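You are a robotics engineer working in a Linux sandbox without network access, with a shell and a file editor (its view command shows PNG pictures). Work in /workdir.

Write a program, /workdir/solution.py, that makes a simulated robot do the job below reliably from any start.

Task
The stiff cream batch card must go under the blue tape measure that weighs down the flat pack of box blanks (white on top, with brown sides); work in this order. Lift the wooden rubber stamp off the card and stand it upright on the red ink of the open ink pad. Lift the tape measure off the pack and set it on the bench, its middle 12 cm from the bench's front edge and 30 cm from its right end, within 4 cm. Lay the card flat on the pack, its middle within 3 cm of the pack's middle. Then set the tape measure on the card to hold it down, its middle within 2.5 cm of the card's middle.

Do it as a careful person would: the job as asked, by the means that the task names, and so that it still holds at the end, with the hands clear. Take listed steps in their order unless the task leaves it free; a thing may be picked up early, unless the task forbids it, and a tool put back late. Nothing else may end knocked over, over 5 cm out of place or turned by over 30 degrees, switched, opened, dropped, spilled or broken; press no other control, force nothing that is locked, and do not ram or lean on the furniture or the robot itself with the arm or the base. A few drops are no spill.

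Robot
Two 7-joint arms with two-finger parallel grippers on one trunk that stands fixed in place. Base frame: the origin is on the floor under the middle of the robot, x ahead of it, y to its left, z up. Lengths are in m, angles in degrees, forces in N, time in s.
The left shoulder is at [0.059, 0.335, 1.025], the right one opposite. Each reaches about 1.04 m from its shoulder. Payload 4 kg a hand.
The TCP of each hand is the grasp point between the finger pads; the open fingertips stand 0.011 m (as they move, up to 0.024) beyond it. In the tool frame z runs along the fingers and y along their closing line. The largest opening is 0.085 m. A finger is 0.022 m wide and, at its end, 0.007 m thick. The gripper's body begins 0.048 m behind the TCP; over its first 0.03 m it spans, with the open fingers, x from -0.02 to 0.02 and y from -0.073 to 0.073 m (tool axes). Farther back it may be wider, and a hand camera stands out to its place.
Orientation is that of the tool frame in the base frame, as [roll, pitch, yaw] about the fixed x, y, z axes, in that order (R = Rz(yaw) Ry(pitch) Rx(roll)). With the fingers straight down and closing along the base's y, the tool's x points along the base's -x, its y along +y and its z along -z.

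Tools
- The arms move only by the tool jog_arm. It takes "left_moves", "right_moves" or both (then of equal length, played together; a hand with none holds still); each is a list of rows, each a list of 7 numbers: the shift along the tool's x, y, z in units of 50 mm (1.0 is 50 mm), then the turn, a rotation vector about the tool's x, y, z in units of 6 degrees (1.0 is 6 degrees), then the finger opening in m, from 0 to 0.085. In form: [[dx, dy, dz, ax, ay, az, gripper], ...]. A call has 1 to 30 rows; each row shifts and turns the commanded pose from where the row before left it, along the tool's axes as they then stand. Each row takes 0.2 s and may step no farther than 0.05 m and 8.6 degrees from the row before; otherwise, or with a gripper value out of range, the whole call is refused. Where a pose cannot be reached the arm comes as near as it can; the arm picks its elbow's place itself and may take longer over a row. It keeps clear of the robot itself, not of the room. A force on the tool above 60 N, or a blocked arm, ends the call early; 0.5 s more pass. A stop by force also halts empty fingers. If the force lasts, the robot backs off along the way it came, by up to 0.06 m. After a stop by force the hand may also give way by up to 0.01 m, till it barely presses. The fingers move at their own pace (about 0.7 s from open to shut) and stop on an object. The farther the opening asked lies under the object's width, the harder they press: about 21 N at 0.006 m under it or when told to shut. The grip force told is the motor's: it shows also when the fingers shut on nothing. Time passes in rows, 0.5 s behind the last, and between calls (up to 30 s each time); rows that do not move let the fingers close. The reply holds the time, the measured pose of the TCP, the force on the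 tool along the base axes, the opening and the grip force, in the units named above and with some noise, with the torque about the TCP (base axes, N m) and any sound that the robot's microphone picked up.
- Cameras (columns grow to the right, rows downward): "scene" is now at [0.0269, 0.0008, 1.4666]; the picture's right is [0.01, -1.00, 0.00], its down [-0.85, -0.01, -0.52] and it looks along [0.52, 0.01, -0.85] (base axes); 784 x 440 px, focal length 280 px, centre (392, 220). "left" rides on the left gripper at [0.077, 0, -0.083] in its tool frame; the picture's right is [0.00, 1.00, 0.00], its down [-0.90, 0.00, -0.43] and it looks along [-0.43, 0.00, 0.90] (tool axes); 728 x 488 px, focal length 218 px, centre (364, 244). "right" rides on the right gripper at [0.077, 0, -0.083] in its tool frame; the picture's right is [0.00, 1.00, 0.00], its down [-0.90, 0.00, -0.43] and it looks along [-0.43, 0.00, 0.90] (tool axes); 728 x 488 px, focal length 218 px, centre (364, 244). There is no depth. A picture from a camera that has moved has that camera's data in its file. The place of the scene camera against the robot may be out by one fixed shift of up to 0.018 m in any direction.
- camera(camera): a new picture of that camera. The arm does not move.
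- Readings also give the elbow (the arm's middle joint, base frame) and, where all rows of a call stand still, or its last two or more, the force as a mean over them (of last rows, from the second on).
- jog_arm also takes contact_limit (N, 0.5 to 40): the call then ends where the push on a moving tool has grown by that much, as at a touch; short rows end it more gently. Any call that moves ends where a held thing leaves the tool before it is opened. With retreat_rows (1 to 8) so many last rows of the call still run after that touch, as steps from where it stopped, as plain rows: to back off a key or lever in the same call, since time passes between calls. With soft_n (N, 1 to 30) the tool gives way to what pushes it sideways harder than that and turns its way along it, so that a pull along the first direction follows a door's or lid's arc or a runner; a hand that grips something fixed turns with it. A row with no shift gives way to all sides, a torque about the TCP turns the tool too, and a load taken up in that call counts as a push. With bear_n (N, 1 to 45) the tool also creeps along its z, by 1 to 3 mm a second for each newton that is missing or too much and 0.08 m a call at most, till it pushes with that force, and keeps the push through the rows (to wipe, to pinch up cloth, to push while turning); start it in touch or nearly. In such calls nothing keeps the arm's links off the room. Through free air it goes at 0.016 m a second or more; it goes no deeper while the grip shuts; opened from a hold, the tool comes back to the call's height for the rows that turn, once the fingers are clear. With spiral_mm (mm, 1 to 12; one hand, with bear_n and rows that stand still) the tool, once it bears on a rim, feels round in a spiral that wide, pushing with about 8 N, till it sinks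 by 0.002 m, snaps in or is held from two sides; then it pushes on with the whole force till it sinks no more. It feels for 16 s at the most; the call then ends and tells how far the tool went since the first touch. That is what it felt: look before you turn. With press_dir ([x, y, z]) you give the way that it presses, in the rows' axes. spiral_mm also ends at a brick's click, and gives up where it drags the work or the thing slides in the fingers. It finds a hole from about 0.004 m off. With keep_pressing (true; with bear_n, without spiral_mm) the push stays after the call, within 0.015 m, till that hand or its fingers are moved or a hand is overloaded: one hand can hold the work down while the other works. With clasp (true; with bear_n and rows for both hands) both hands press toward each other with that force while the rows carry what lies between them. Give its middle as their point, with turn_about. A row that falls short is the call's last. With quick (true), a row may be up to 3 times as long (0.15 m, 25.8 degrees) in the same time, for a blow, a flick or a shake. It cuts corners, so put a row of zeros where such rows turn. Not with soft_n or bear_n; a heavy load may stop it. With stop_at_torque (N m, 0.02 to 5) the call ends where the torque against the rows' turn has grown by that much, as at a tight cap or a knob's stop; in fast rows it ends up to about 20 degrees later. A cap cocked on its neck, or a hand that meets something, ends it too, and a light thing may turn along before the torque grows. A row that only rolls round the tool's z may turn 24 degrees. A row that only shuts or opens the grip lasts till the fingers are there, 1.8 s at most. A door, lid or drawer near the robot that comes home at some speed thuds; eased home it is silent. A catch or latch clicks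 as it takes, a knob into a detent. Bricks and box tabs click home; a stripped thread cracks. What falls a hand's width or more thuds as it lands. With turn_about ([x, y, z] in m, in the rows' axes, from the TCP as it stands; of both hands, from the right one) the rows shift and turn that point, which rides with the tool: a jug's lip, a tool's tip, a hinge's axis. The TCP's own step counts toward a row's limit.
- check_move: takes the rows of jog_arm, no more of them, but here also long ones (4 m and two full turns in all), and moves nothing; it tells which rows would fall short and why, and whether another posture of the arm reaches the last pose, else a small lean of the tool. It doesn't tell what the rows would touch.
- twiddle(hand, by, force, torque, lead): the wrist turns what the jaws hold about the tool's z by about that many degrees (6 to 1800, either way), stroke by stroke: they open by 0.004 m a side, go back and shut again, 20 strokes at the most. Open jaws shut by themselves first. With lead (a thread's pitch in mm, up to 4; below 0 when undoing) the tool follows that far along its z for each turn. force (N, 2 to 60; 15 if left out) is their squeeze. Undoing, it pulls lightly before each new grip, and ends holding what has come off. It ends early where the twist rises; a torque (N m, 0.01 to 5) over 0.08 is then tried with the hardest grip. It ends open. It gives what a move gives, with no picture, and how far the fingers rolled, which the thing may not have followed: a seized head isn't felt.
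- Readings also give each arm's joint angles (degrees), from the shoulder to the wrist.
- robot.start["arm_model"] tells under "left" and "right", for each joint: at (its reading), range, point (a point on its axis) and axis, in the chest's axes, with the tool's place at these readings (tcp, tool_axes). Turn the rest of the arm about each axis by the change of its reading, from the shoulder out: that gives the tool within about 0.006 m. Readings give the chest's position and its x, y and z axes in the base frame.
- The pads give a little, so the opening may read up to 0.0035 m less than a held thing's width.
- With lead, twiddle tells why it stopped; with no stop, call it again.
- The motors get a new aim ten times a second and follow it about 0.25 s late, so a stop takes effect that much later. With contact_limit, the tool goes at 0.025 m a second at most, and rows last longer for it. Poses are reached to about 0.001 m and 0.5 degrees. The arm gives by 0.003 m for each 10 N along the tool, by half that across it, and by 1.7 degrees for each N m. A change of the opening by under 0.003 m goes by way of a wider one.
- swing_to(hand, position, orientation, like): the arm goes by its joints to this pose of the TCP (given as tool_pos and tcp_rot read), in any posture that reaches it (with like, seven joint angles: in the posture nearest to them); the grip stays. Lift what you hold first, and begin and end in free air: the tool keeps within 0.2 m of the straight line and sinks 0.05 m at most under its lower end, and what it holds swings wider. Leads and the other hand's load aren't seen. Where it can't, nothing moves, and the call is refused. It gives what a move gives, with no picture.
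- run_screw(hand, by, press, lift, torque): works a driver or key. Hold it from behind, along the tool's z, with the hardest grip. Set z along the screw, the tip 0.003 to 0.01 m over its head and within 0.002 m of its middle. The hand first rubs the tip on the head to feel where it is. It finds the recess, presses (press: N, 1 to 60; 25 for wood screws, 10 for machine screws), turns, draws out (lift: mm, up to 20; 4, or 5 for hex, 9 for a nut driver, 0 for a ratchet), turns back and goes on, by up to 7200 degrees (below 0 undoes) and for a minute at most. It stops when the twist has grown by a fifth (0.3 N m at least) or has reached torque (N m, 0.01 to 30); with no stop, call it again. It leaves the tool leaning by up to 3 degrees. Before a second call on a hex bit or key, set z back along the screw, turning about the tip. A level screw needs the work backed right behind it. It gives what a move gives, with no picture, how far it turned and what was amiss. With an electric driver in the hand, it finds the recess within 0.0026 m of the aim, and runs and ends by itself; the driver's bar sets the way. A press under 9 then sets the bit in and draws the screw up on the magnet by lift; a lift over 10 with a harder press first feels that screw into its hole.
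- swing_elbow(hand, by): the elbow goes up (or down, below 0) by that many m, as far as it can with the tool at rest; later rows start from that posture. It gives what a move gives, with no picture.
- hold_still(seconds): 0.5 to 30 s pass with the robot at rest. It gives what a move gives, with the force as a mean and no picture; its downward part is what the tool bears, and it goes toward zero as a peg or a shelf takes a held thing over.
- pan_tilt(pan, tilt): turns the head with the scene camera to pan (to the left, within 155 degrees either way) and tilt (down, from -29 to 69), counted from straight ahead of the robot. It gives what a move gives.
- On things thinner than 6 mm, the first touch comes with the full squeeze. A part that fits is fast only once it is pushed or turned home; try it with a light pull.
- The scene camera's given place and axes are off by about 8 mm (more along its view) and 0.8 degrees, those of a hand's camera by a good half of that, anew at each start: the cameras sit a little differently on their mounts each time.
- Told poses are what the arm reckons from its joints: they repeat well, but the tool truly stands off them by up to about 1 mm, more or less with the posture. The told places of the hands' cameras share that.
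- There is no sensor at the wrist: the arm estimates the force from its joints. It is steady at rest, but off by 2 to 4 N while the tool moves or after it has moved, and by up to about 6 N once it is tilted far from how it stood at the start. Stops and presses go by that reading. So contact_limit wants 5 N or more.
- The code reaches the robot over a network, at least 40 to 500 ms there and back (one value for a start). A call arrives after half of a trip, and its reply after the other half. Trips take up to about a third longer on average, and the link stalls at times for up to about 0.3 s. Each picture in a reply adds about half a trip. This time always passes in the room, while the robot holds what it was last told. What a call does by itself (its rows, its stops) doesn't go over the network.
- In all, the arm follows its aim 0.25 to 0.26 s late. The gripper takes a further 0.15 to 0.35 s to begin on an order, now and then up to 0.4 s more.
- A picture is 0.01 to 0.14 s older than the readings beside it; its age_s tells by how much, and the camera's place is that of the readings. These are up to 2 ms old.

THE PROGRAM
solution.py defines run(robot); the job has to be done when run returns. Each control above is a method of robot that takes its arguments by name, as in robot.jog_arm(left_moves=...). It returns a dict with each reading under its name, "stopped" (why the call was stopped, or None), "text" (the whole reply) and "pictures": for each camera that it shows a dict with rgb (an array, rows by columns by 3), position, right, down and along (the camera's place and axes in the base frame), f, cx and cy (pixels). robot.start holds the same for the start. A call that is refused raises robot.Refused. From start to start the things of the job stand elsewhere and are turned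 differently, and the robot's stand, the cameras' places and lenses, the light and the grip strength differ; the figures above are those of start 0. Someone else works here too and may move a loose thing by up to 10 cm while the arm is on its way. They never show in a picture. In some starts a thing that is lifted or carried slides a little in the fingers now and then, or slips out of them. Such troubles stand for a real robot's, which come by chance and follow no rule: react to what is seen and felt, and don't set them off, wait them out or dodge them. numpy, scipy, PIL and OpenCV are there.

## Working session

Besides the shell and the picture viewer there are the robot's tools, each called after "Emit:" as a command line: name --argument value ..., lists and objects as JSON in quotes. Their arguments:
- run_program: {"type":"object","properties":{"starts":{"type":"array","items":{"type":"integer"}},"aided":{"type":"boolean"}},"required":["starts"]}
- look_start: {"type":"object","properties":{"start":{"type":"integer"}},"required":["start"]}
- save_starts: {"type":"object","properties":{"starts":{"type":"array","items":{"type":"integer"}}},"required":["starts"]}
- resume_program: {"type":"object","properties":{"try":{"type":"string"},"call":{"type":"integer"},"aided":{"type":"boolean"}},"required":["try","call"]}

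Start 0 reads:
time_s: 0.0
left_tool_pos: [0.4278, 0.1689, 1.0727]
left_tcp_rot: [180.0, 0.0, -180.0]
left_force: [0.0, 0.0, 0.0]
left_ft_torque: [0.0, 0.0, 0.0]
left_gripper_width: 0.0851
left_finger_force: 0.2
left_joint angles: [-10.4, 17.9, -46.4, 86.0, 13.0, 81.6, 143.4]
left_elbow: [0.1818, 0.36, 1.4271]
right_tool_pos: [0.4208, -0.1848, 1.1296]
right_tcp_rot: [-180.0, 0.0, -180.0]
right_force: [0.0, 0.0, 0.0]
right_ft_torque: [0.0, 0.0, 0.0]
right_gripper_width: 0.0851
right_finger_force: 0.1
right_joint angles: [-13.1, 15.0, -47.2, 78.7, 11.0, 90.9, 147.2]
right_elbow: [0.1602, -0.361, 1.4319]
chest position: [0.0001, 0.0, 1.0247]
chest axes: [[1.0, -0.0002, 0.0], [0.0002, 1.0, 0.0], [0.0, 0.0, 1.0]]
head pan, tilt: [0.6, 58.7]
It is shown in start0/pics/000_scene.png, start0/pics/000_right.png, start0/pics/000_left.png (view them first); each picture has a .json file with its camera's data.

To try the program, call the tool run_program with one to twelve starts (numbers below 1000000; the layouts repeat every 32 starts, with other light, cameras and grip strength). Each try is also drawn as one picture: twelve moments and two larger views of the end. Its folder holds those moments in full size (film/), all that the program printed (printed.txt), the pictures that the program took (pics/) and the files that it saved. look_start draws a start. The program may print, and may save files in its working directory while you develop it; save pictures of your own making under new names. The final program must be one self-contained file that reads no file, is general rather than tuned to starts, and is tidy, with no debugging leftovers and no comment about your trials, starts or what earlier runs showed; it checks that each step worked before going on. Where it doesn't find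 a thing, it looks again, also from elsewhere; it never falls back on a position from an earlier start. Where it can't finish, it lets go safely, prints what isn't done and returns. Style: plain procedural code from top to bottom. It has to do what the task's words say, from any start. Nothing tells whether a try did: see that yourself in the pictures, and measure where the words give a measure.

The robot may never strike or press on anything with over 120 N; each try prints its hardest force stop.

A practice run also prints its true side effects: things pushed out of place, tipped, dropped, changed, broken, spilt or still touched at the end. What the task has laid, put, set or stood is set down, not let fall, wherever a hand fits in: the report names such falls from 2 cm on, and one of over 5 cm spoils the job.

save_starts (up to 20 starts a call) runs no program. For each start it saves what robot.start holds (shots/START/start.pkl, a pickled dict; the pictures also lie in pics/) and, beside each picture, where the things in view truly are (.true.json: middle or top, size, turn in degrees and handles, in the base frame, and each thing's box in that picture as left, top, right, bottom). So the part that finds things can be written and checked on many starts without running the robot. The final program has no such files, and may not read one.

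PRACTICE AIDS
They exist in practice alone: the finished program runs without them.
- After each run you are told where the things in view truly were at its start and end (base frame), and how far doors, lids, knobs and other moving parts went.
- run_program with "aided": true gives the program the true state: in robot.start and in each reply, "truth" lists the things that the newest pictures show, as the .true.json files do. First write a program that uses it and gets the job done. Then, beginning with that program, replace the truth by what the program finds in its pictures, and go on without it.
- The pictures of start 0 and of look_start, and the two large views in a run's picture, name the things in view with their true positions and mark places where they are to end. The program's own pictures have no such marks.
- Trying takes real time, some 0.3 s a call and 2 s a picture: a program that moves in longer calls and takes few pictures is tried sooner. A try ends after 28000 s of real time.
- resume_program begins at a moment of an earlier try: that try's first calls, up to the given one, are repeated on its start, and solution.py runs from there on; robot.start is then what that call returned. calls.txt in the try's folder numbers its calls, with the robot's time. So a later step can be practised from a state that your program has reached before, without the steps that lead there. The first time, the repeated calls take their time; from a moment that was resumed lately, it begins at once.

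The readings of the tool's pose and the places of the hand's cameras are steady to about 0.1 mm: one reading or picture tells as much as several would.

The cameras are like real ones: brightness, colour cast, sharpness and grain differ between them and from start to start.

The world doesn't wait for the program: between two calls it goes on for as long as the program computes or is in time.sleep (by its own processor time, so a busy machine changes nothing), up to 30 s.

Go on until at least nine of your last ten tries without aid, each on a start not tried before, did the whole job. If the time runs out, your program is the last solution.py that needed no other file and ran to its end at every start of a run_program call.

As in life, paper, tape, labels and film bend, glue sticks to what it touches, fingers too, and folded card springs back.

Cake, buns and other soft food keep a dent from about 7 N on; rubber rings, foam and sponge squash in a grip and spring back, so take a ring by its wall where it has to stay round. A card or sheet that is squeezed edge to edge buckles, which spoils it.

```bash
cd /workdir; ls -laR . | head -50; cat start0/pics/*.json; nproc; python3 -c "import cv2, scipy, numpy, sys; print(cv2.__version__, scipy.__version__, numpy.__version__, sys.version)"
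```

```text
.:
total 16
drwxr-xr-x  4 agent agent 4096 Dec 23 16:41 .
drwxr-xr-x 22 root  root  4096 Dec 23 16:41 ..
drwxr-xr-x  2 agent agent 4096 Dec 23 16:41 pics
drwxr-xr-x  3 agent agent 4096 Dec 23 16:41 start0

./pics:
total 8
drwxr-xr-x 2 agent agent 4096 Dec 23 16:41 .
drwxr-xr-x 4 agent agent 4096 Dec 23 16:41 ..

./start0:
total 12
drwxr-xr-x 3 agent agent 4096 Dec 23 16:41 .
drwxr-xr-x 4 agent agent 4096 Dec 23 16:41 ..
drwxr-xr-x 2 agent agent 4096 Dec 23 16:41 pics

./start0/pics:
total 1560
drwxr-xr-x 2 agent agent   4096 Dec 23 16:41 .
drwxr-xr-x 3 agent agent   4096 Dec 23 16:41 ..
-rw-r--r-- 1 agent agent    195 Jan  1  1970 000_left.json
-rw-r--r-- 1 agent agent 559727 Jan  1  1970 000_left.png
-rw-r--r-- 1 agent agent    194 Jan  1  1970 000_right.json
-rw-r--r-- 1 agent agent 492626 Jan  1  1970 000_right.png
-rw-r--r-- 1 agent agent    194 Jan  1  1970 000_scene.json
-rw-r--r-- 1 agent agent 519629 Jan  1  1970 000_scene.png
{"position": [0.3506, 0.1692, 1.1567], "right": [0.0013, 1.0, 0.0018], "down": [0.9022, -0.0021, 0.4313], "along": [0.4313, 0.0011, -0.9022], "f": 218.1, "cx": 364.0, "cy": 244.0, "age_s": 0.035}{"position": [0.3436, -0.1864, 1.2125], "right": [0.0012, 1.0, 0.0019], "down": [0.902, -0.0019, 0.4318], "along": [0.4318, 0.0012, -0.902], "f": 218.1, "cx": 364.0, "cy": 244.0, "age_s": 0.032}{"position": [0.0269, 0.0008, 1.4666], "right": [0.0095, -1.0, 0.0], "down": [-0.8544, -0.0081, -0.5196], "along": [0.5196, 0.005, -0.8544], "f": 280.4, "cx": 392.0, "cy": 220.0, "age_s": 0.035}2
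4.12.0 1.16.1 2.3.5 3.13.15 (main, Aug  5 2026, 12:25:43) [GCC 15.3.0]
```

View /workdir/start0/pics/000_scene.png

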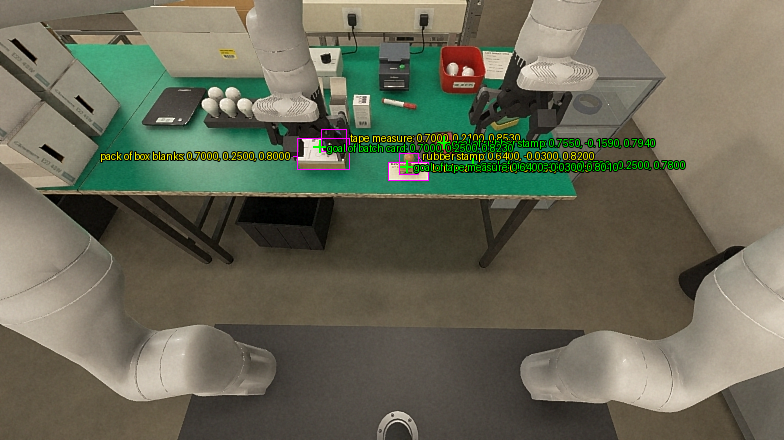

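View /workdir/start0/pics/000_right.png

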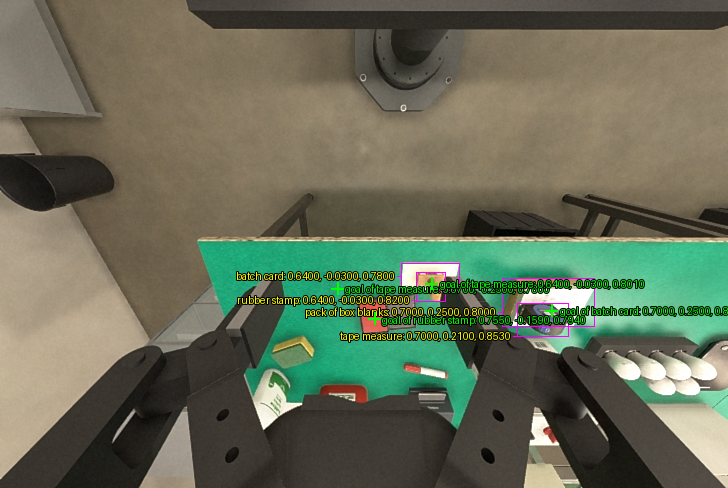

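View /workdir/start0/pics/000_left.png

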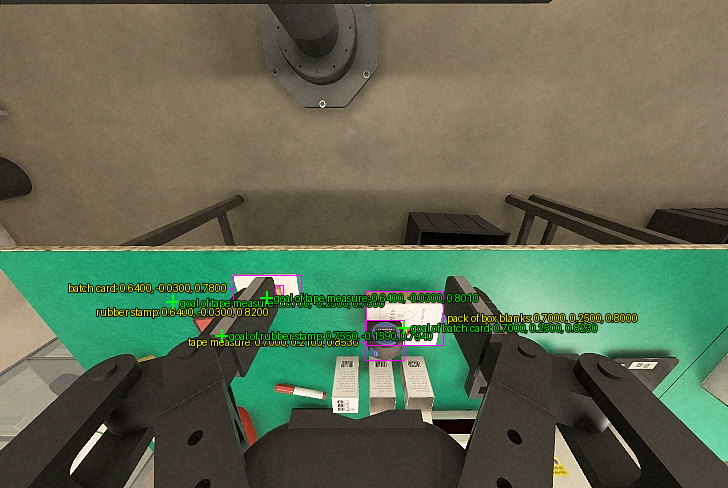

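Emit:
save_starts --starts '[0,1,2,3,4,5,6,7,8,9,10,11,12,13,14,15,16,17,18,19]'

```text
shots/0: start.pkl, pics/000_scene.true.json, pics/000_right.true.json, pics/000_left.true.json
shots/1: start.pkl, pics/000_scene.true.json, pics/000_right.true.json, pics/000_left.true.json
shots/2: start.pkl, pics/000_scene.true.json, pics/000_right.true.json, pics/000_left.true.json
shots/3: start.pkl, pics/000_scene.true.json, pics/000_right.true.json, pics/000_left.true.json
shots/4: start.pkl, pics/000_scene.true.json, pics/000_right.true.json, pics/000_left.true.json
shots/5: start.pkl, pics/000_scene.true.json, pics/000_right.true.json, pics/000_left.true.json
shots/6: start.pkl, pics/000_scene.true.json, pics/000_right.true.json, pics/000_left.true.json
shots/7: start.pkl, pics/000_scene.true.json, pics/000_right.true.json, pics/000_left.true.json
shots/8: start.pkl, pics/000_scene.true.json, pics/000_right.true.json, pics/000_left.true.json
shots/9: start.pkl, pics/000_scene.true.json, pics/000_right.true.json, pics/000_left.true.json
shots/10: start.pkl, pics/000_scene.true.json, pics/000_right.true.json, pics/000_left.true.json
shots/11: start.pkl, pics/000_scene.true.json, pics/000_right.true.json, pics/000_left.true.json
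shots/12: start.pkl, pics/000_scene.true.json, pics/000_right.true.json, pics/000_left.true.json
shots/13: start.pkl, pics/000_scene.true.json, pics/000_right.true.json, pics/000_left.true.json
shots/14: start.pkl, pics/000_scene.true.json, pics/000_right.true.json, pics/000_left.true.json
shots/15: start.pkl, pics/000_scene.true.json, pics/000_right.true.json, pics/000_left.true.json
shots/16: start.pkl, pics/000_scene.true.json, pics/000_right.true.json, pics/000_left.true.json
shots/17: start.pkl, pics/000_scene.true.json, pics/000_right.true.json, pics/000_left.true.json
shots/18: start.pkl, pics/000_scene.true.json, pics/000_right.true.json, pics/000_left.true.json
shots/19: start.pkl, pics/000_scene.true.json, pics/000_right.true.json, pics/000_left.true.json
```

```bash
cd /workdir; ls -R shots/0; cat shots/0/pics/000_scene.true.json; echo; cat shots/1/pics/000_scene.true.json; echo; python3 -c "
import pickle
d=pickle.load(open('shots/0/start.pkl','rb'))
for k,v in d.items():
    if k=='pictures':
        for c,p in v.items(): print(c,{a:(b if a!='rgb' else b.shape) for a,b in p.items()})
    else: print(k,':',v)
"
```

```text
shots/0:
pics
start.pkl

shots/0/pics:
000_left.json
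000_left.png
000_left.true.json
000_right.json
000_right.png
000_right.true.json
000_scene.json
000_scene.png
000_scene.true.json
{"time_s": 0.0, "things": [{"name": "rubber stamp", "centre": [0.64, -0.03, 0.82], "size": [0.062, 0.032, 0.078], "yaw": -90.0, "tilt": 0, "foot_top_z": [0.781, 0.859], "handles": [[0.64, -0.03, 0.841]], "box": [399, 153, 418, 174]}, {"name": "pad", "top": [0.755, -0.159, 0.794], "size": [0.096, 0.058], "yaw": 7.0}, {"name": "tape measure", "centre": [0.7, 0.21, 0.853], "size": [0.072, 0.032, 0.067], "yaw": -90.0, "tilt": 1, "foot_top_z": [0.82, 0.887], "box": [321, 129, 346, 151]}, {"name": "batch card", "centre": [0.64, -0.03, 0.78], "size": [0.127, 0.076, 0.001], "yaw": -90.0, "tilt": 0, "foot_top_z": [0.78, 0.781], "box": [388, 162, 428, 180]}, {"name": "pack of box blanks", "centre": [0.7, 0.25, 0.8], "size": [0.111, 0.151, 0.04], "yaw": 0.0, "tilt": 0, "foot_top_z": [0.78, 0.82], "box": [297, 138, 349, 169]}]}
{"time_s": 0.0, "things": [{"name": "rubber stamp", "centre": [0.54, -0.03, 0.82], "size": [0.062, 0.032, 0.078], "yaw": -90.0, "tilt": 0, "foot_top_z": [0.781, 0.859], "handles": [[0.54, -0.03, 0.841]], "box": [402, 232, 428, 259]}, {"name": "pad", "top": [0.706, -0.119, 0.794], "size": [0.096, 0.058], "yaw": -85.0}, {"name": "tape measure", "centre": [0.6, 0.21, 0.853], "size": [0.072, 0.032, 0.067], "yaw": -90.0, "tilt": 1, "foot_top_z": [0.82, 0.887], "box": [301, 197, 334, 225]}, {"name": "checking bench top", "top": [0.59, 0.3, 0.78], "size": [1.24, 0.24], "yaw": -90.0}, {"name": "batch card", "centre": [0.54, -0.03, 0.78], "size": [0.127, 0.076, 0.001], "yaw": -90.0, "tilt": 0, "foot_top_z": [0.78, 0.781], "box": [388, 240, 442, 269]}, {"name": "pack of box blanks", "centre": [0.6, 0.25, 0.8], "size": [0.111, 0.151, 0.04], "yaw":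 0.0, "tilt": 0, "foot_top_z": [0.78, 0.82], "box": [266, 201, 338, 248]}, {"name": "sample box flap", "centre": [0.767, 0.13, 0.876], "handles": [[0.744, 0.13, 0.876]], "moves": "turns", "axis": [0.0, 1.0, 0.0], "pivot": [0.797, 0.13, 0.876], "now": -0.0, "shut_open": [0.0, 150.0], "box": [346, 151, 369, 166]}, {"name": "empty bulb box flap", "centre": [0.813, 0.21, 0.901], "handles": [[0.827, 0.21, 0.92]], "moves": "turns", "axis": [0.0, 1.0, 0.0], "pivot": [0.797, 0.21, 0.876], "now": 125.0, "shut_open": [0.0, 150.0], "box": [320, 130, 340, 151]}, {"name": "empty bulb box", "centre": [0.77, 0.21, 0.828], "size": [0.055, 0.055, 0.096], "yaw": -90.0, "tilt": 0, "foot_top_z": [0.78, 0.876], "box": [316, 151, 343, 191]}, {"name": "sample box", "centre": [0.77, 0.13, 0.828], "size": [0.055, 0.055, 0.096], "yaw": -90.0, "tilt": 0, "foot_top_z": [0.78, 0.876], "box": [346, 154, 371, 192]}, {"name": "empty bulb box flap", "centre": [0.813, 0.29, 0.901], "handles": [[0.827, 0.29, 0.92]], "moves": "turns", "axis": [0.0, 1.0, 0.0], "pivot": [0.797, 0.29, 0.876], "now": 125.0, "shut_open": [0.0, 150.0], "box": [307, 129, 310, 144]}, {"name": "empty bulb box", "centre": [0.77, 0.29, 0.828], "size": [0.055, 0.055, 0.096], "yaw": -90.0, "tilt": 0, "foot_top_z": [0.78, 0.876], "box": [290, 168, 313, 189]}]}
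stopped : None
text : time_s: 0.0
left_tool_pos: [0.4278, 0.1689, 1.0727]
left_tcp_rot: [180.0, 0.0, -180.0]
left_force: [0.0, 0.0, 0.0]
left_ft_torque: [0.0, 0.0, 0.0]
left_gripper_width: 0.0851
left_finger_force: 0.2
left_joint angles: [-10.4, 17.9, -46.4, 86.0, 13.0, 81.6, 143.4]
left_elbow: [0.1818, 0.36, 1.4271]
right_tool_pos: [0.4208, -0.1848, 1.1296]
right_tcp_rot: [-180.0, 0.0, -180.0]
right_force: [0.0, 0.0, 0.0]
right_ft_torque: [0.0, 0.0, 0.0]
right_gripper_width: 0.0851
right_finger_force: 0.1
right_joint angles: [-13.1, 15.0, -47.2, 78.7, 11.0, 90.9, 147.2]
right_elbow: [0.1602, -0.361, 1.4319]
chest position: [0.0001, 0.0, 1.0247]
chest axes: [[1.0, -0.0002, 0.0], [0.0002, 1.0, 0.0], [0.0, 0.0, 1.0]]
head pan, tilt: [0.6, 58.7]
time_s : 0.0
left_tool_pos : [0.4278, 0.1689, 1.0727]
left_tcp_rot : [180.0, 0.0, -180.0]
left_force : [0.0, 0.0, 0.0]
left_ft_torque : [0.0, 0.0, 0.0]
left_gripper_width : 0.0851
left_finger_force : 0.2
left_joint angles : [-10.4, 17.9, -46.4, 86.0, 13.0, 81.6, 143.4]
left_elbow : [0.1818, 0.36, 1.4271]
right_tool_pos : [0.4208, -0.1848, 1.1296]
right_tcp_rot : [-180.0, 0.0, -180.0]
right_force : [0.0, 0.0, 0.0]
right_ft_torque : [0.0, 0.0, 0.0]
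right_gripper_width : 0.0851
right_finger_force : 0.1
right_joint angles : [-13.1, 15.0, -47.2, 78.7, 11.0, 90.9, 147.2]
right_elbow : [0.1602, -0.361, 1.4319]
chest position : [0.0001, 0.0, 1.0247]
chest axes : [[1.0, -0.0002, 0.0], [0.0002, 1.0, 0.0], [0.0, 0.0, 1.0]]
head pan, tilt : [0.6, 58.7]
scene {'position': array([2.6900e-02, 8.0000e-04, 1.4666e+00]), 'right': array([ 0.0095, -1.    ,  0.    ]), 'down': array([-0.8544, -0.0081, -0.5196]), 'along': array([ 0.5196,  0.005 , -0.8544]), 'f': 280.4, 'cx': 392.0, 'cy': 220.0, 'age_s': 0.035, 'rgb': (440, 784, 3)}
right {'position': array([ 0.3436, -0.1864,  1.2125]), 'right': array([0.0012, 1.    , 0.0019]), 'down': array([ 0.902 , -0.0019,  0.4318]), 'along': array([ 0.4318,  0.0012, -0.902 ]), 'f': 218.1, 'cx': 364.0, 'cy': 244.0, 'age_s': 0.032, 'rgb': (488, 728, 3)}
left {'position': array([0.3506, 0.1692, 1.1567]), 'right': array([0.0013, 1.    , 0.0018]), 'down': array([ 0.9022, -0.0021,  0.4313]), 'along': array([ 0.4313,  0.0011, -0.9022]), 'f': 218.1, 'cx': 364.0, 'cy': 244.0, 'age_s': 0.035, 'rgb': (488, 728, 3)}
arm_model : {'left': {'at': [-10.36, 17.92, -46.43, 86.03, 13.05, 81.6, 143.41], 'range': [[-175.0, 175.0], [-126.0, 126.0], [-175.0, 175.0], [2.0, 145.0], [-175.0, 175.0], [-117.0, 117.0], [-175.0, 175.0]], 'point': [[0.06, 0.33, -0.1284], [0.059, 0.3353, 0.0], [0.1216, 0.3532, 0.2002], [0.1817, 0.3597, 0.4018], [0.3438, 0.2317, 0.3728], [0.4278, 0.1691, 0.3574], [0.4278, 0.169, 0.1899]], 'axis': [[0.0, 0.0, -1.0], [-0.1798, 0.9837, 0.0], [0.3027, 0.0553, 0.9515], [0.5542, 0.8019, -0.223], [0.7945, -0.5896, -0.1458], [0.596, 0.803, 0.0004], [0.0005, 0.0001, -1.0]], 'slides': [False, False, False, False, False, False, False], 'tcp': [0.4279, 0.169, 0.0479], 'tool_axes': [[-1.0, -0.0001, -0.0005], [-0.0001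, 1.0, 0.0001], [0.0005, 0.0001, -1.0]]}, 'right': {'at': [-13.13, 15.04, -47.16, 78.68, 10.96, 90.89, 147.15], 'range': [[-175.0, 175.0], [-126.0, 126.0], [-175.0, 175.0], [2.0, 145.0], [-175.0, 175.0], [-117.0, 117.0], [-175.0, 175.0]], 'point': [[0.06, -0.33, -0.1284], [0.0588, -0.3352, 0.0], [0.1105, -0.3538, 0.2032], [0.1602, -0.361, 0.4076], [0.3319, -0.2427, 0.4122], [0.4208, -0.1851, 0.414], [0.4208, -0.1849, 0.2465]], 'axis': [[0.0, 0.0, 1.0], [0.2272, 0.9739, 0.0], [-0.2526, 0.0589, -0.9658], [-0.5352, 0.823, 0.1902], [-0.84, -0.5424, -0.0166], [-0.5424, 0.8401, 0.0001], [-0.0008, -0.0006, 1.0]], 'slides': [False, False, False, False, False, False, False], 'tcp': [0.4209, -0.1848, 0.1045], 'tool_axes': [[-1.0, -0.0001, -0.0008], [-0.0001, 1.0, 0.0006], [0.0008, 0.0006, -1.0]]}}
```

Emit:
save_starts --starts '[20,21,22,23,24,25,26,27,28,29,30,31]'

```text
shots/20: start.pkl, pics/000_scene.true.json, pics/000_right.true.json, pics/000_left.true.json
shots/21: start.pkl, pics/000_scene.true.json, pics/000_right.true.json, pics/000_left.true.json
shots/22: start.pkl, pics/000_scene.true.json, pics/000_right.true.json, pics/000_left.true.json
shots/23: start.pkl, pics/000_scene.true.json, pics/000_right.true.json, pics/000_left.true.json
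shots/24: start.pkl, pics/000_scene.true.json, pics/000_right.true.json, pics/000_left.true.json
shots/25: start.pkl, pics/000_scene.true.json, pics/000_right.true.json, pics/000_left.true.json
shots/26: start.pkl, pics/000_scene.true.json, pics/000_right.true.json, pics/000_left.true.json
shots/27: start.pkl, pics/000_scene.true.json, pics/000_right.true.json, pics/000_left.true.json
shots/28: start.pkl, pics/000_scene.true.json, pics/000_right.true.json, pics/000_left.true.json
shots/29: start.pkl, pics/000_scene.true.json, pics/000_right.true.json, pics/000_left.true.json
shots/30: start.pkl, pics/000_scene.true.json, pics/000_right.true.json, pics/000_left.true.json
shots/31: start.pkl, pics/000_scene.true.json, pics/000_right.true.json, pics/000_left.true.json
```

```bash
cd /workdir; cat > summ.py <<'E'
import json,glob,pickle,sys
for s in range(32):
    T={}
    for c in ['scene','left','right']:
        try:
            for t in json.load(open(f'shots/{s}/pics/000_{c}.true.json'))['things']:
                T.setdefault(t['name'],t)
        except Exception as e: pass
    d=pickle.load(open(f'shots/{s}/start.pkl','rb'))
    print('==',s,d['left_tool_pos'],d['right_tool_pos'],d['head pan, tilt'],d['chest position'], d['pictures']['scene']['f'], d['pictures']['left']['f'])
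    for n,t in T.items():
        if 'box' in n and 'pack' not in n: continue
        print('   ',n,t.get('centre',t.get('top')),t.get('size'),t.get('yaw'))
E
python3 summ.py
```

```text
== 0 [0.4278, 0.1689, 1.0727] [0.4208, -0.1848, 1.1296] [0.6, 58.7] [0.0001, 0.0, 1.0247] 280.4 218.1
    rubber stamp [0.64, -0.03, 0.82] [0.062, 0.032, 0.078] -90.0
    pad [0.755, -0.159, 0.794] [0.096, 0.058] 7.0
    tape measure [0.7, 0.21, 0.853] [0.072, 0.032, 0.067] -90.0
    batch card [0.64, -0.03, 0.78] [0.127, 0.076, 0.001] -90.0
    pack of box blanks [0.7, 0.25, 0.8] [0.111, 0.151, 0.04] 0.0
== 1 [0.4263, 0.1722, 1.0822] [0.4161, -0.1957, 1.1156] [3.1, 49.4] [0.0, -0.0, 1.0246] 352.1 218.1
    rubber stamp [0.54, -0.03, 0.82] [0.062, 0.032, 0.078] -90.0
    pad [0.706, -0.119, 0.794] [0.096, 0.058] -85.0
    tape measure [0.6, 0.21, 0.853] [0.072, 0.032, 0.067] -90.0
    checking bench top [0.59, 0.3, 0.78] [1.24, 0.24] -90.0
    batch card [0.54, -0.03, 0.78] [0.127, 0.076, 0.001] -90.0
    pack of box blanks [0.6, 0.25, 0.8] [0.111, 0.151, 0.04] 0.0
== 2 [0.4299, 0.1641, 1.1427] [0.4411, -0.1302, 1.0625] [-16.1, 52.5] [-0.0, 0.0001, 1.0249] 269.0 218.1
    rubber stamp [0.59, 0.02, 0.82] [0.062, 0.032, 0.078] -90.0
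    pad [0.856, -0.149, 0.794] [0.096, 0.058] -71.0
    tape measure [0.65, 0.26, 0.853] [0.072, 0.032, 0.067] -90.0
    checking bench top [0.64, 0.35, 0.78] [1.24, 0.24] -90.0
    batch card [0.59, 0.02, 0.78] [0.127, 0.076, 0.001] -90.0
    pack of box blanks [0.65, 0.3, 0.8] [0.111, 0.151, 0.04] 0.0
== 3 [0.4375, 0.1417, 1.053] [0.4049, -0.2177, 1.1015] [4.4, 53.2] [-0.0001, 0.0001, 1.0245] 354.3 218.1
    rubber stamp [0.59, -0.03, 0.82] [0.062, 0.032, 0.078] -90.0
    pad [0.808, -0.138, 0.794] [0.096, 0.058] 156.0
    tape measure [0.65, 0.21, 0.853] [0.072, 0.032, 0.067] -90.0
    checking bench top [0.64, 0.3, 0.78] [1.24, 0.24] -90.0
    batch card [0.59, -0.03, 0.78] [0.127, 0.076, 0.001] -90.0
    pack of box blanks [0.65, 0.25, 0.8] [0.111, 0.151, 0.04] 0.0
== 4 [0.3973, 0.2318, 1.1033] [0.4447, -0.1163, 1.1043] [0.4, 40.4] [0.0001, -0.0001, 1.0248] 317.0 218.1
    rubber stamp [0.54, 0.02, 0.82] [0.062, 0.032, 0.078] -90.0
    pad [0.674, -0.078, 0.794] [0.096, 0.058] -105.0
    tape measure [0.6, 0.26, 0.853] [0.072, 0.032, 0.067] -90.0
    checking bench top [0.59, 0.35, 0.78] [1.24, 0.24] -90.0
    batch card [0.54, 0.02, 0.78] [0.127, 0.076, 0.001] -90.0
    pack of box blanks [0.6, 0.3, 0.8] [0.111, 0.151, 0.04] 0.0
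    ink pad [0.709, -0.087, 0.788] [0.11, 0.144, 0.016] -105.0
== 5 [0.4019, 0.2237, 1.1023] [0.3568, -0.12, 1.1451] [4.0, 55.9] [0.0, -0.0, 1.0247] 328.8 218.1
    rubber stamp [0.59, -0.03, 0.82] [0.062, 0.032, 0.078] -90.0
    pad [0.733, -0.012, 0.794] [0.096, 0.058] -104.0
    tape measure [0.65, 0.21, 0.853] [0.072, 0.032, 0.067] -90.0
    batch card [0.59, -0.03, 0.78] [0.127, 0.076, 0.001] -90.0
    pack of box blanks [0.65, 0.25, 0.8] [0.111, 0.151, 0.04] 0.0
== 6 [0.4315, 0.1595, 1.0741] [0.4334, -0.1532, 1.0967] [-3.3, 56.1] [0.0, 0.0002, 1.025] 348.1 218.1
    rubber stamp [0.59, -0.03, 0.82] [0.062, 0.032, 0.078] -90.0
    pad [0.725, -0.133, 0.794] [0.096, 0.058] -83.0
    tape measure [0.65, 0.21, 0.853] [0.072, 0.032, 0.067] -90.0
    checking bench top [0.64, 0.3, 0.78] [1.24, 0.24] -90.0
    batch card [0.59, -0.03, 0.78] [0.127, 0.076, 0.001] -90.0
    pack of box blanks [0.65, 0.25, 0.8] [0.111, 0.151, 0.04] 0.0
    ink pad [0.761, -0.128, 0.788] [0.11, 0.144, 0.016] -83.0
== 7 [0.443, 0.1223, 1.1059] [0.4572, -0.2949, 1.0891] [13.1, 42.0] [0.0001, -0.0001, 1.0248] 312.6 218.1
    rubber stamp [0.64, -0.08, 0.82] [0.062, 0.032, 0.078] -90.0
    pad [0.916, -0.213, 0.794] [0.096, 0.058] -178.0
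    tape measure [0.7, 0.16, 0.853] [0.072, 0.032, 0.067] -90.0
    checking bench top [0.69, 0.25, 0.78] [1.24, 0.24] -90.0
    batch card [0.64, -0.08, 0.78] [0.127, 0.076, 0.001] -90.0
    pack of box blanks [0.7, 0.2, 0.8] [0.111, 0.151, 0.04] 0.0
== 8 [0.4374, 0.1411, 1.1046] [0.4092, -0.2096, 1.1171] [1.3, 40.2] [0.0, 0.0001, 1.0249] 280.6 218.1
    rubber stamp [0.59, -0.08, 0.82] [0.062, 0.032, 0.078] -90.0
    pad [0.779, -0.017, 0.794] [0.096, 0.058] -178.0
    tape measure [0.65, 0.16, 0.853] [0.072, 0.032, 0.067] -90.0
    checking bench top [0.64, 0.25, 0.78] [1.24, 0.24] -90.0
    batch card [0.59, -0.08, 0.78] [0.127, 0.076, 0.001] -90.0
    pack of box blanks [0.65, 0.2, 0.8] [0.111, 0.151, 0.04] 0.0
== 9 [0.5087, 0.191, 1.0408] [0.4545, -0.2986, 1.06] [-19.2, 56.4] [0.0001, 0.0001, 1.0248] 297.3 218.1
    rubber stamp [0.64, -0.08, 0.82] [0.062, 0.032, 0.078] -90.0
    pad [0.884, -0.248, 0.794] [0.096, 0.058] -50.0
    tape measure [0.7, 0.16, 0.853] [0.072, 0.032, 0.067] -90.0
    checking bench top [0.69, 0.25, 0.78] [1.24, 0.24] -90.0
    batch card [0.64, -0.08, 0.78] [0.127, 0.076, 0.001] -90.0
    pack of box blanks [0.7, 0.2, 0.8] [0.111, 0.151, 0.04] 0.0
== 10 [0.449, 0.1011, 1.0859] [0.4508, -0.303, 1.1066] [-12.0, 52.3] [-0.0001, 0.0002, 1.0247] 320.0 218.1
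    rubber stamp [0.59, -0.08, 0.82] [0.062, 0.032, 0.078] -90.0
    pad [0.792, -0.28, 0.794] [0.096, 0.058] -69.0
    tape measure [0.65, 0.16, 0.853] [0.072, 0.032, 0.067] -90.0
    checking bench top [0.64, 0.25, 0.78] [1.24, 0.24] -90.0
    batch card [0.59, -0.08, 0.78] [0.127, 0.076, 0.001] -90.0
    pack of box blanks [0.65, 0.2, 0.8] [0.111, 0.151, 0.04] 0.0
== 11 [0.4171, 0.1937, 1.1428] [0.4431, -0.1262, 1.1191] [4.0, 46.3] [0.0002, 0.0001, 1.025] 357.5 218.1
    rubber stamp [0.59, 0.02, 0.82] [0.062, 0.032, 0.078] -90.0
    pad [0.866, -0.106, 0.794] [0.096, 0.058] 85.0
    tape measure [0.65, 0.26, 0.853] [0.072, 0.032, 0.067] -90.0
    checking bench top [0.64, 0.35, 0.78] [1.24, 0.24] -90.0
    batch card [0.59, 0.02, 0.78] [0.127, 0.076, 0.001] -90.0
    pack of box blanks [0.65, 0.3, 0.8] [0.111, 0.151, 0.04] 0.0
== 12 [0.4224, 0.1819, 1.0972] [0.4963, -0.2213, 1.0472] [7.1, 36.7] [-0.0001, -0.0001, 1.0248] 272.1 218.1
    rubber stamp [0.59, -0.08, 0.82] [0.062, 0.032, 0.078] -90.0
    pad [0.824, -0.222, 0.794] [0.096, 0.058] -95.0
    tape measure [0.65, 0.16, 0.853] [0.072, 0.032, 0.067] -90.0
    checking bench top [0.64, 0.25, 0.78] [1.24, 0.24] -90.0
    batch card [0.59, -0.08, 0.78] [0.127, 0.076, 0.001] -90.0
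    pack of box blanks [0.65, 0.2, 0.8] [0.111, 0.151, 0.04] 0.0
    ink pad [0.86, -0.225, 0.788] [0.11, 0.144, 0.016] -95.0
== 13 [0.4919, 0.2314, 1.0439] [0.4359, -0.1463, 1.0607] [-10.8, 50.0] [-0.0001, 0.0002, 1.0246] 306.9 218.1
    rubber stamp [0.54, -0.03, 0.82] [0.062, 0.032, 0.078] -90.0
    pad [0.726, -0.096, 0.794] [0.096, 0.058] -2.0
    tape measure [0.6, 0.21, 0.853] [0.072, 0.032, 0.067] -90.0
    checking bench top [0.59, 0.3, 0.78] [1.24, 0.24] -90.0
    batch card [0.54, -0.03, 0.78] [0.127, 0.076, 0.001] -90.0
    pack of box blanks [0.6, 0.25, 0.8] [0.111, 0.151, 0.04] 0.0
    ink pad [0.727, -0.06, 0.788] [0.11, 0.144, 0.016] -2.0
    light bulb [0.769, 0.477, 0.83] [0.049, 0.049, 0.088] -70.0
== 14 [0.4865, 0.242, 1.0384] [0.4355, -0.148, 1.1177] [20.9, 38.7] [-0.0002, 0.0, 1.0249] 271.3 218.1
    rubber stamp [0.59, 0.02, 0.82] [0.062, 0.032, 0.078] -90.0
    pad [0.766, -0.007, 0.794] [0.096, 0.058] -29.0
    tape measure [0.65, 0.26, 0.853] [0.072, 0.032, 0.067] -90.0
    checking bench top [0.64, 0.35, 0.78] [1.24, 0.24] -90.0
    batch card [0.59, 0.02, 0.78] [0.127, 0.076, 0.001] -90.0
    pack of box blanks [0.65, 0.3, 0.8] [0.111, 0.151, 0.04] 0.0
    ink pad [0.783, 0.025, 0.788] [0.11, 0.144, 0.016] -29.0
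== 15 [0.446, 0.1128, 1.0358] [0.4225, -0.182, 1.096] [-11.3, 57.5] [-0.0002, -0.0, 1.025] 314.0 218.1
    rubber stamp [0.59, -0.03, 0.82] [0.062, 0.032, 0.078] -90.0
    pad [0.679, -0.353, 0.794] [0.096, 0.058] -172.0
    tape measure [0.65, 0.21, 0.853] [0.072, 0.032, 0.067] -90.0
    checking bench top [0.64, 0.3, 0.78] [1.24, 0.24] -90.0
    batch card [0.59, -0.03, 0.78] [0.127, 0.076, 0.001] -90.0
    pack of box blanks [0.65, 0.25, 0.8] [0.111, 0.151, 0.04] 0.0
    ink pad [0.684, -0.389, 0.788] [0.11, 0.144, 0.016] -172.0
== 16 [0.4316, 0.1586, 1.0601] [0.4715, -0.2712, 1.0924] [-23.9, 56.5] [-0.0, 0.0001, 1.0249] 263.4 218.1
    rubber stamp [0.59, -0.08, 0.82] [0.062, 0.032, 0.078] -90.0
    pad [0.916, -0.246, 0.794] [0.096, 0.058] -3.0
    tape measure [0.65, 0.16, 0.853] [0.072, 0.032, 0.067] -90.0
    checking bench top [0.64, 0.25, 0.78] [1.24, 0.24] -90.0
    batch card [0.59, -0.08, 0.78] [0.127, 0.076, 0.001] -90.0
    pack of box blanks [0.65, 0.2, 0.8] [0.111, 0.151, 0.04] 0.0
== 17 [0.445, 0.1149, 1.0874] [0.4144, -0.2, 1.0782] [6.4, 48.5] [-0.0001, 0.0002, 1.0249] 357.4 218.1
    rubber stamp [0.59, -0.08, 0.82] [0.062, 0.032, 0.078] -90.0
    pad [0.748, -0.059, 0.794] [0.096, 0.058] -163.0
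    tape measure [0.65, 0.16, 0.853] [0.072, 0.032, 0.067] -90.0
    checking bench top [0.64, 0.25, 0.78] [1.24, 0.24] -90.0
    batch card [0.59, -0.08, 0.78] [0.127, 0.076, 0.001] -90.0
    pack of box blanks [0.65, 0.2, 0.8] [0.111, 0.151, 0.04] 0.0
== 18 [0.4305, 0.1613, 1.0578] [0.3903, -0.2439, 1.145] [5.8, 45.1] [-0.0001, -0.0, 1.0249] 264.7 218.1
    rubber stamp [0.59, -0.08, 0.82] [0.062, 0.032, 0.078] -90.0
    pad [0.73, -0.241, 0.794] [0.096, 0.058] -162.0
    tape measure [0.65, 0.16, 0.853] [0.072, 0.032, 0.067] -90.0
    checking bench top [0.64, 0.25, 0.78] [1.24, 0.24] -90.0
    batch card [0.59, -0.08, 0.78] [0.127, 0.076, 0.001] -90.0
    pack of box blanks [0.65, 0.2, 0.8] [0.111, 0.151, 0.04] 0.0
== 19 [0.4182, 0.1911, 1.1456] [0.4448, -0.1177, 1.0643] [7.3, 58.9] [-0.0001, -0.0001, 1.025] 294.2 218.1
    rubber stamp [0.64, 0.02, 0.82] [0.062, 0.032, 0.078] -90.0
    pad [0.798, -0.006, 0.794] [0.096, 0.058] -168.0
    tape measure [0.7, 0.26, 0.853] [0.072, 0.032, 0.067] -90.0
    checking bench top [0.69, 0.35, 0.78] [1.24, 0.24] -90.0
    batch card [0.64, 0.02, 0.78] [0.127, 0.076, 0.001] -90.0
    pack of box blanks [0.7, 0.3, 0.8] [0.111, 0.151, 0.04] 0.0
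== 20 [0.4287, 0.1668, 1.09] [0.512, -0.2673, 1.0378] [-4.6, 54.3] [0.0, 0.0002, 1.0248] 352.0 218.1
    rubber stamp [0.64, -0.08, 0.82] [0.062, 0.032, 0.078] -90.0
    pad [0.83, -0.228, 0.794] [0.096, 0.058] 3.0
    tape measure [0.7, 0.16, 0.853] [0.072, 0.032, 0.067] -90.0
    checking bench top [0.69, 0.25, 0.78] [1.24, 0.24] -90.0
    batch card [0.64, -0.08, 0.78] [0.127, 0.076, 0.001] -90.0
    pack of box blanks [0.7, 0.2, 0.8] [0.111, 0.151, 0.04] 0.0
    ink pad [0.828, -0.192, 0.788] [0.11, 0.144, 0.016] 3.0
== 21 [0.4111, 0.2059, 1.0775] [0.4861, -0.243, 1.0419] [-2.7, 61.4] [-0.0001, -0.0, 1.0249] 322.9 218.1
    rubber stamp [0.54, -0.03, 0.82] [0.062, 0.032, 0.078] -90.0
    pad [0.661, -0.181, 0.794] [0.096, 0.058] -61.0
    tape measure [0.6, 0.21, 0.853] [0.072, 0.032, 0.067] -90.0
    checking bench top [0.59, 0.3, 0.78] [1.24, 0.24] -90.0
    batch card [0.54, -0.03, 0.78] [0.127, 0.076, 0.001] -90.0
    pack of box blanks [0.6, 0.25, 0.8] [0.111, 0.151, 0.04] 0.0
    ink pad [0.693, -0.163, 0.788] [0.11, 0.144, 0.016] -61.0
    sponge [0.78, -0.38, 0.796] None None
== 22 [0.4273, 0.1686, 1.1302] [0.4394, -0.1353, 1.1237] [13.7, 48.2] [-0.0, -0.0001, 1.0247] 314.3 218.1
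    rubber stamp [0.64, 0.02, 0.82] [0.062, 0.032, 0.078] -90.0
    pad [0.775, -0.058, 0.794] [0.096, 0.058] -146.0
    tape measure [0.7, 0.26, 0.853] [0.072, 0.032, 0.067] -90.0
    checking bench top [0.69, 0.35, 0.78] [1.24, 0.24] -90.0
    batch card [0.64, 0.02, 0.78] [0.127, 0.076, 0.001] -90.0
    pack of box blanks [0.7, 0.3, 0.8] [0.111, 0.151, 0.04] 0.0
== 23 [0.4193, 0.1885, 1.0686] [0.4326, -0.1552, 1.0732] [-3.8, 49.6] [-0.0, 0.0001, 1.0249] 361.8 218.1
    rubber stamp [0.59, -0.03, 0.82] [0.062, 0.032, 0.078] -90.0
    pad [0.794, -0.122, 0.794] [0.096, 0.058] -166.0
    tape measure [0.65, 0.21, 0.853] [0.072, 0.032, 0.067] -90.0
    checking bench top [0.64, 0.3, 0.78] [1.24, 0.24] -90.0
    batch card [0.59, -0.03, 0.78] [0.127, 0.076, 0.001] -90.0
    pack of box blanks [0.65, 0.25, 0.8] [0.111, 0.151, 0.04] 0.0
== 24 [0.416, 0.1962, 1.1218] [0.4454, -0.1134, 1.063] [-10.8, 58.7] [-0.0001, 0.0001, 1.0249] 292.0 218.1
    rubber stamp [0.59, 0.02, 0.82] [0.062, 0.032, 0.078] -90.0
    pad [0.779, -0.003, 0.794] [0.096, 0.058] 171.0
    tape measure [0.65, 0.26, 0.853] [0.072, 0.032, 0.067] -90.0
    checking bench top [0.64, 0.35, 0.78] [1.24, 0.24] -90.0
    batch card [0.59, 0.02, 0.78] [0.127, 0.076, 0.001] -90.0
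    pack of box blanks [0.65, 0.3, 0.8] [0.111, 0.151, 0.04] 0.0
    ink pad [0.773, -0.039, 0.788] [0.11, 0.144, 0.016] 171.0
== 25 [0.4313, 0.1598, 1.0685] [0.4226, -0.1821, 1.118] [6.7, 55.7] [-0.0, 0.0001, 1.0248] 288.5 218.1
    rubber stamp [0.64, -0.03, 0.82] [0.062, 0.032, 0.078] -90.0
    pad [0.755, -0.095, 0.794] [0.096, 0.058] -119.0
    tape measure [0.7, 0.21, 0.853] [0.072, 0.032, 0.067] -90.0
    batch card [0.64, -0.03, 0.78] [0.127, 0.076, 0.001] -90.0
    pack of box blanks [0.7, 0.25, 0.8] [0.111, 0.151, 0.04] 0.0
== 26 [0.4248, 0.1757, 1.1189] [0.4976, -0.2183, 1.0535] [4.1, 61.5] [-0.0002, 0.0, 1.0248] 300.3 218.1
    rubber stamp [0.54, -0.08, 0.82] [0.062, 0.032, 0.078] -90.0
    pad [0.76, -0.238, 0.794] [0.096, 0.058] -165.0
    tape measure [0.6, 0.16, 0.853] [0.072, 0.032, 0.067] -90.0
    checking bench top [0.59, 0.25, 0.78] [1.24, 0.24] -90.0
    batch card [0.54, -0.08, 0.78] [0.127, 0.076, 0.001] -90.0
    pack of box blanks [0.6, 0.2, 0.8] [0.111, 0.151, 0.04] 0.0
    ink pad [0.769, -0.273, 0.788] [0.11, 0.144, 0.016] -165.0
    sponge [0.78, -0.43, 0.796] None None
== 27 [0.4237, 0.1784, 1.0636] [0.4126, -0.2047, 1.0769] [-8.3, 46.3] [0.0001, -0.0001, 1.0246] 362.4 218.1
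    rubber stamp [0.59, -0.03, 0.82] [0.062, 0.032, 0.078] -90.0
    pad [0.764, -0.168, 0.794] [0.096, 0.058] 86.0
    tape measure [0.65, 0.21, 0.853] [0.072, 0.032, 0.067] -90.0
    checking bench top [0.64, 0.3, 0.78] [1.24, 0.24] -90.0
    batch card [0.59, -0.03, 0.78] [0.127, 0.076, 0.001] -90.0
    pack of box blanks [0.65, 0.25, 0.8] [0.111, 0.151, 0.04] 0.0
    ink pad [0.728, -0.165, 0.788] [0.11, 0.144, 0.016] 86.0
== 28 [0.422, 0.1824, 1.0748] [0.434, -0.1534, 1.0649] [11.2, 64.0] [-0.0001, 0.0001, 1.0246] 272.4 218.1
    rubber stamp [0.54, -0.03, 0.82] [0.062, 0.032, 0.078] -90.0
    pad [0.741, -0.132, 0.794] [0.096, 0.058] 150.0
    tape measure [0.6, 0.21, 0.853] [0.072, 0.032, 0.067] -90.0
    checking bench top [0.59, 0.3, 0.78] [1.24, 0.24] -90.0
    batch card [0.54, -0.03, 0.78] [0.127, 0.076, 0.001] -90.0
    pack of box blanks [0.6, 0.25, 0.8] [0.111, 0.151, 0.04] 0.0
    ink pad [0.723, -0.163, 0.788] [0.11, 0.144, 0.016] 150.0
== 29 [0.4265, 0.1736, 1.1454] [0.4221, -0.1825, 1.1367] [17.5, 61.6] [-0.0, -0.0, 1.0248] 302.3 218.1
    rubber stamp [0.59, -0.03, 0.82] [0.062, 0.032, 0.078] -90.0
    pad [0.707, -0.148, 0.794] [0.096, 0.058] -88.0
    tape measure [0.65, 0.21, 0.853] [0.072, 0.032, 0.067] -90.0
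    checking bench top [0.64, 0.3, 0.78] [1.24, 0.24] -90.0
    batch card [0.59, -0.03, 0.78] [0.127, 0.076, 0.001] -90.0
    pack of box blanks [0.65, 0.25, 0.8] [0.111, 0.151, 0.04] 0.0
== 30 [0.508, 0.1932, 1.0399] [0.4289, -0.1662, 1.0798] [-8.0, 44.1] [0.0, 0.0001, 1.025] 347.7 218.1
    rubber stamp [0.59, 0.02, 0.82] [0.062, 0.032, 0.078] -90.0
    pad [0.716, -0.139, 0.794] [0.096, 0.058] -135.0
    tape measure [0.65, 0.26, 0.853] [0.072, 0.032, 0.067] -90.0
    checking bench top [0.64, 0.35, 0.78] [1.24, 0.24] -90.0
    batch card [0.59, 0.02, 0.78] [0.127, 0.076, 0.001] -90.0
    pack of box blanks [0.65, 0.3, 0.8] [0.111, 0.151, 0.04] 0.0
    ink pad [0.742, -0.165, 0.788] [0.11, 0.144, 0.016] -135.0
== 31 [0.4341, 0.1515, 1.0967] [0.4202, -0.1861, 1.0781] [-7.0, 53.7] [-0.0001, -0.0001, 1.0249] 357.3 218.1
    rubber stamp [0.64, -0.03, 0.82] [0.062, 0.032, 0.078] -90.0
    pad [0.822, -0.17, 0.794] [0.096, 0.058] 21.0
    tape measure [0.7, 0.21, 0.853] [0.072, 0.032, 0.067] -90.0
    batch card [0.64, -0.03, 0.78] [0.127, 0.076, 0.001] -90.0
    pack of box blanks [0.7, 0.25, 0.8] [0.111, 0.151, 0.04] 0.0
```

```bash
cd /workdir; mkdir -p view; python3 -c "
import cv2,numpy as np
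for g in range(4):
    ims=[cv2.imread(f'shots/{s}/pics/000_scene.png') for s in range(g*8,g*8+8)]
    m=np.vstack([np.hstack(ims[i:i+2]) for i in range(0,8,2)])
    cv2.imwrite(f'view/scene{g}.png',m)
"
```

```text
(no output)
```

View /workdir/view/scene0.png

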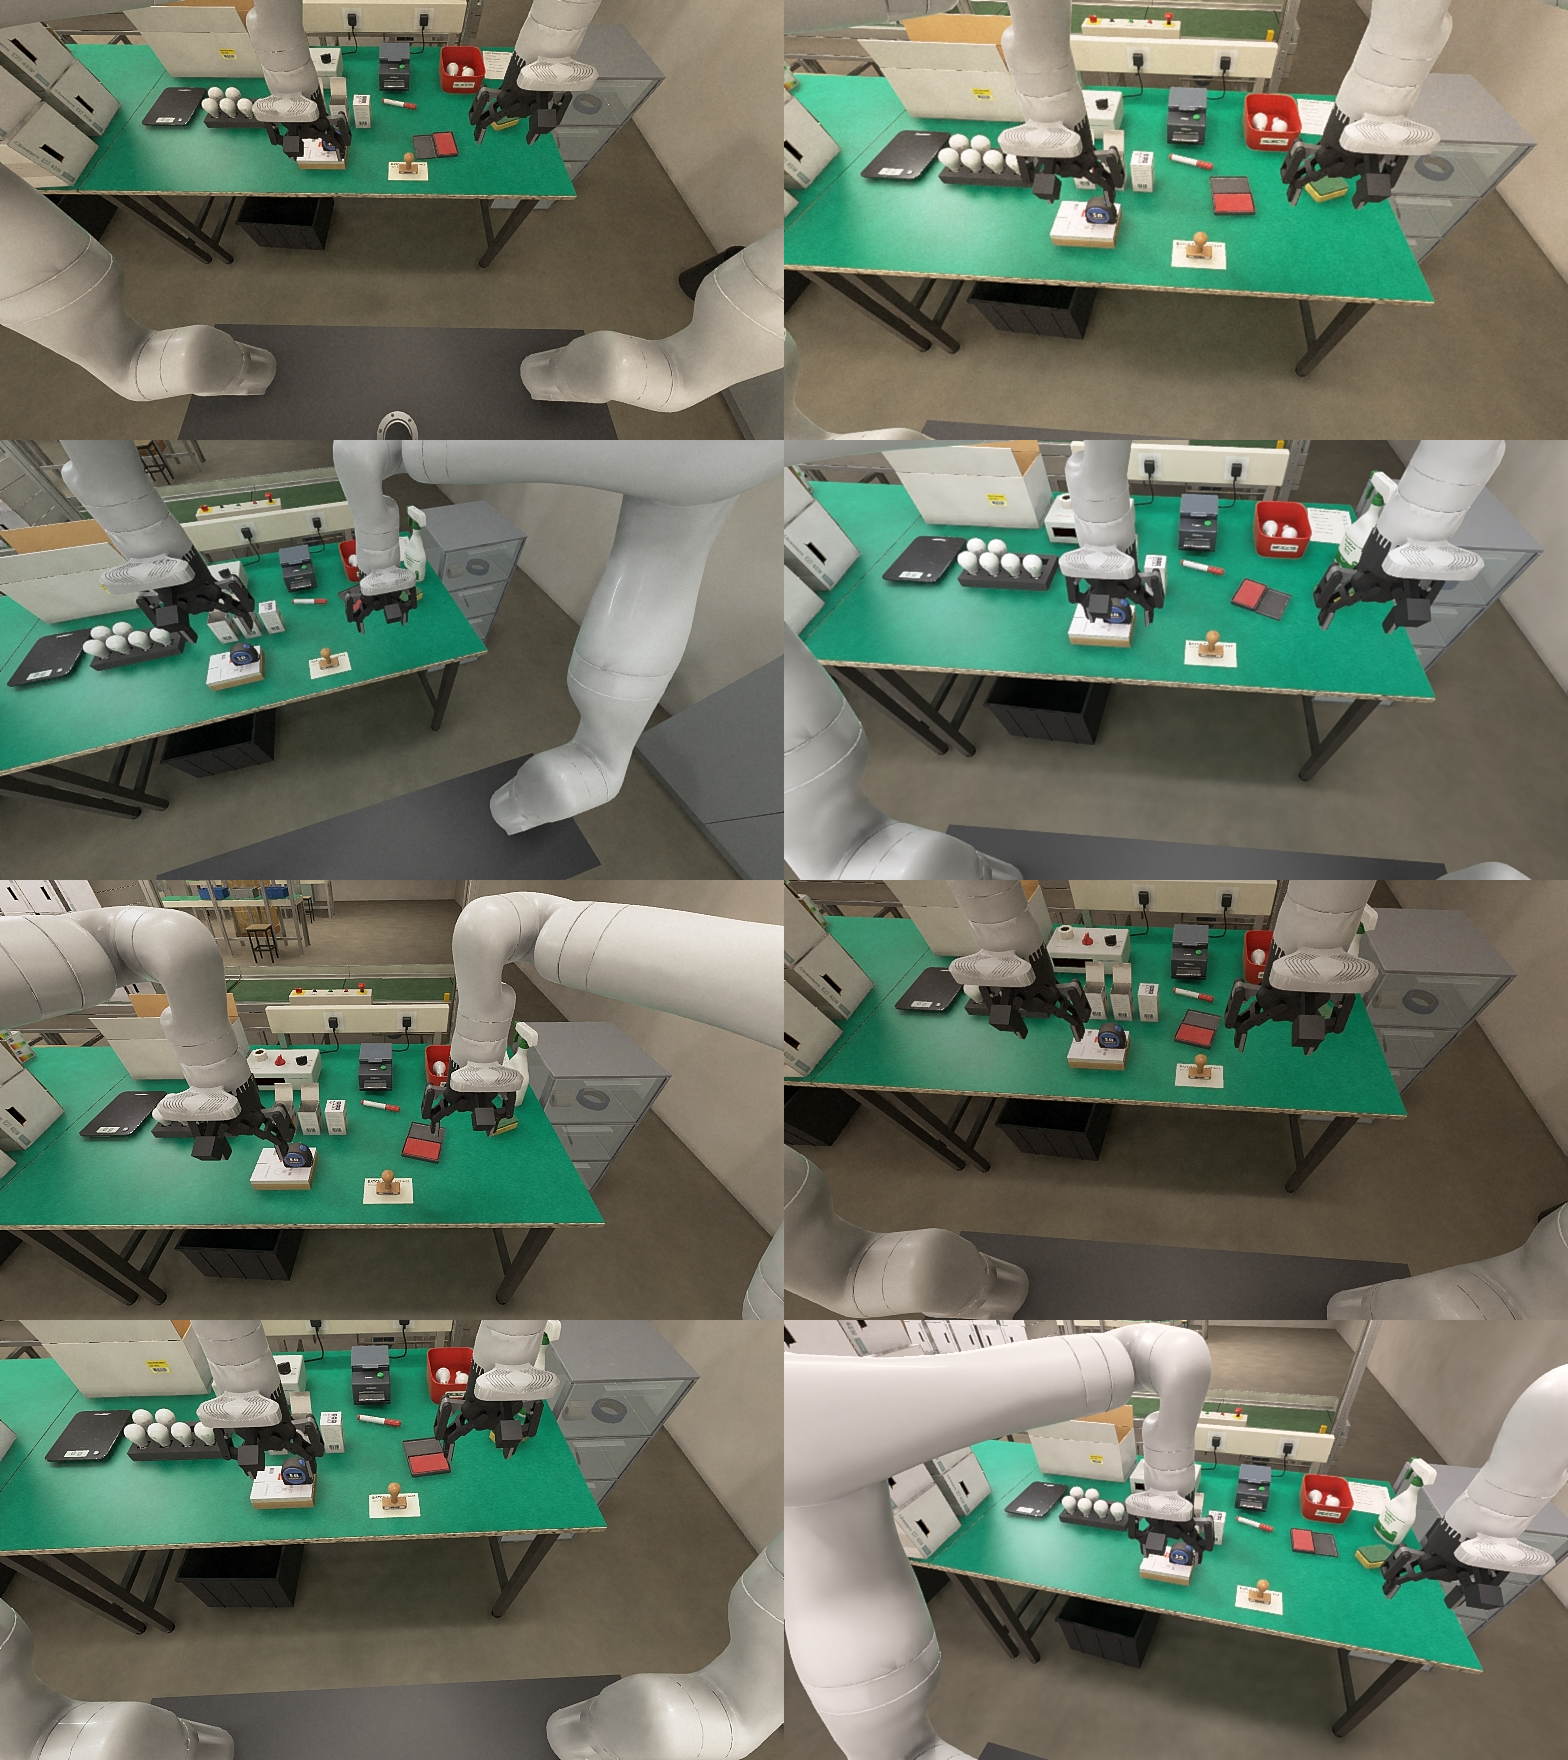

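```bash
cd /workdir; python3 -c "
import cv2,numpy as np
a=cv2.imread('shots/1/pics/000_scene.png')[130:320,240:560]
b=cv2.imread('shots/13/pics/000_left.png')[150:340,120:440]
cv2.imwrite('view/z.png',cv2.resize(np.vstack([a,b]),None,fx=4,fy=4,interpolation=cv2.INTER_CUBIC))
"
```

```text
(no output)
```

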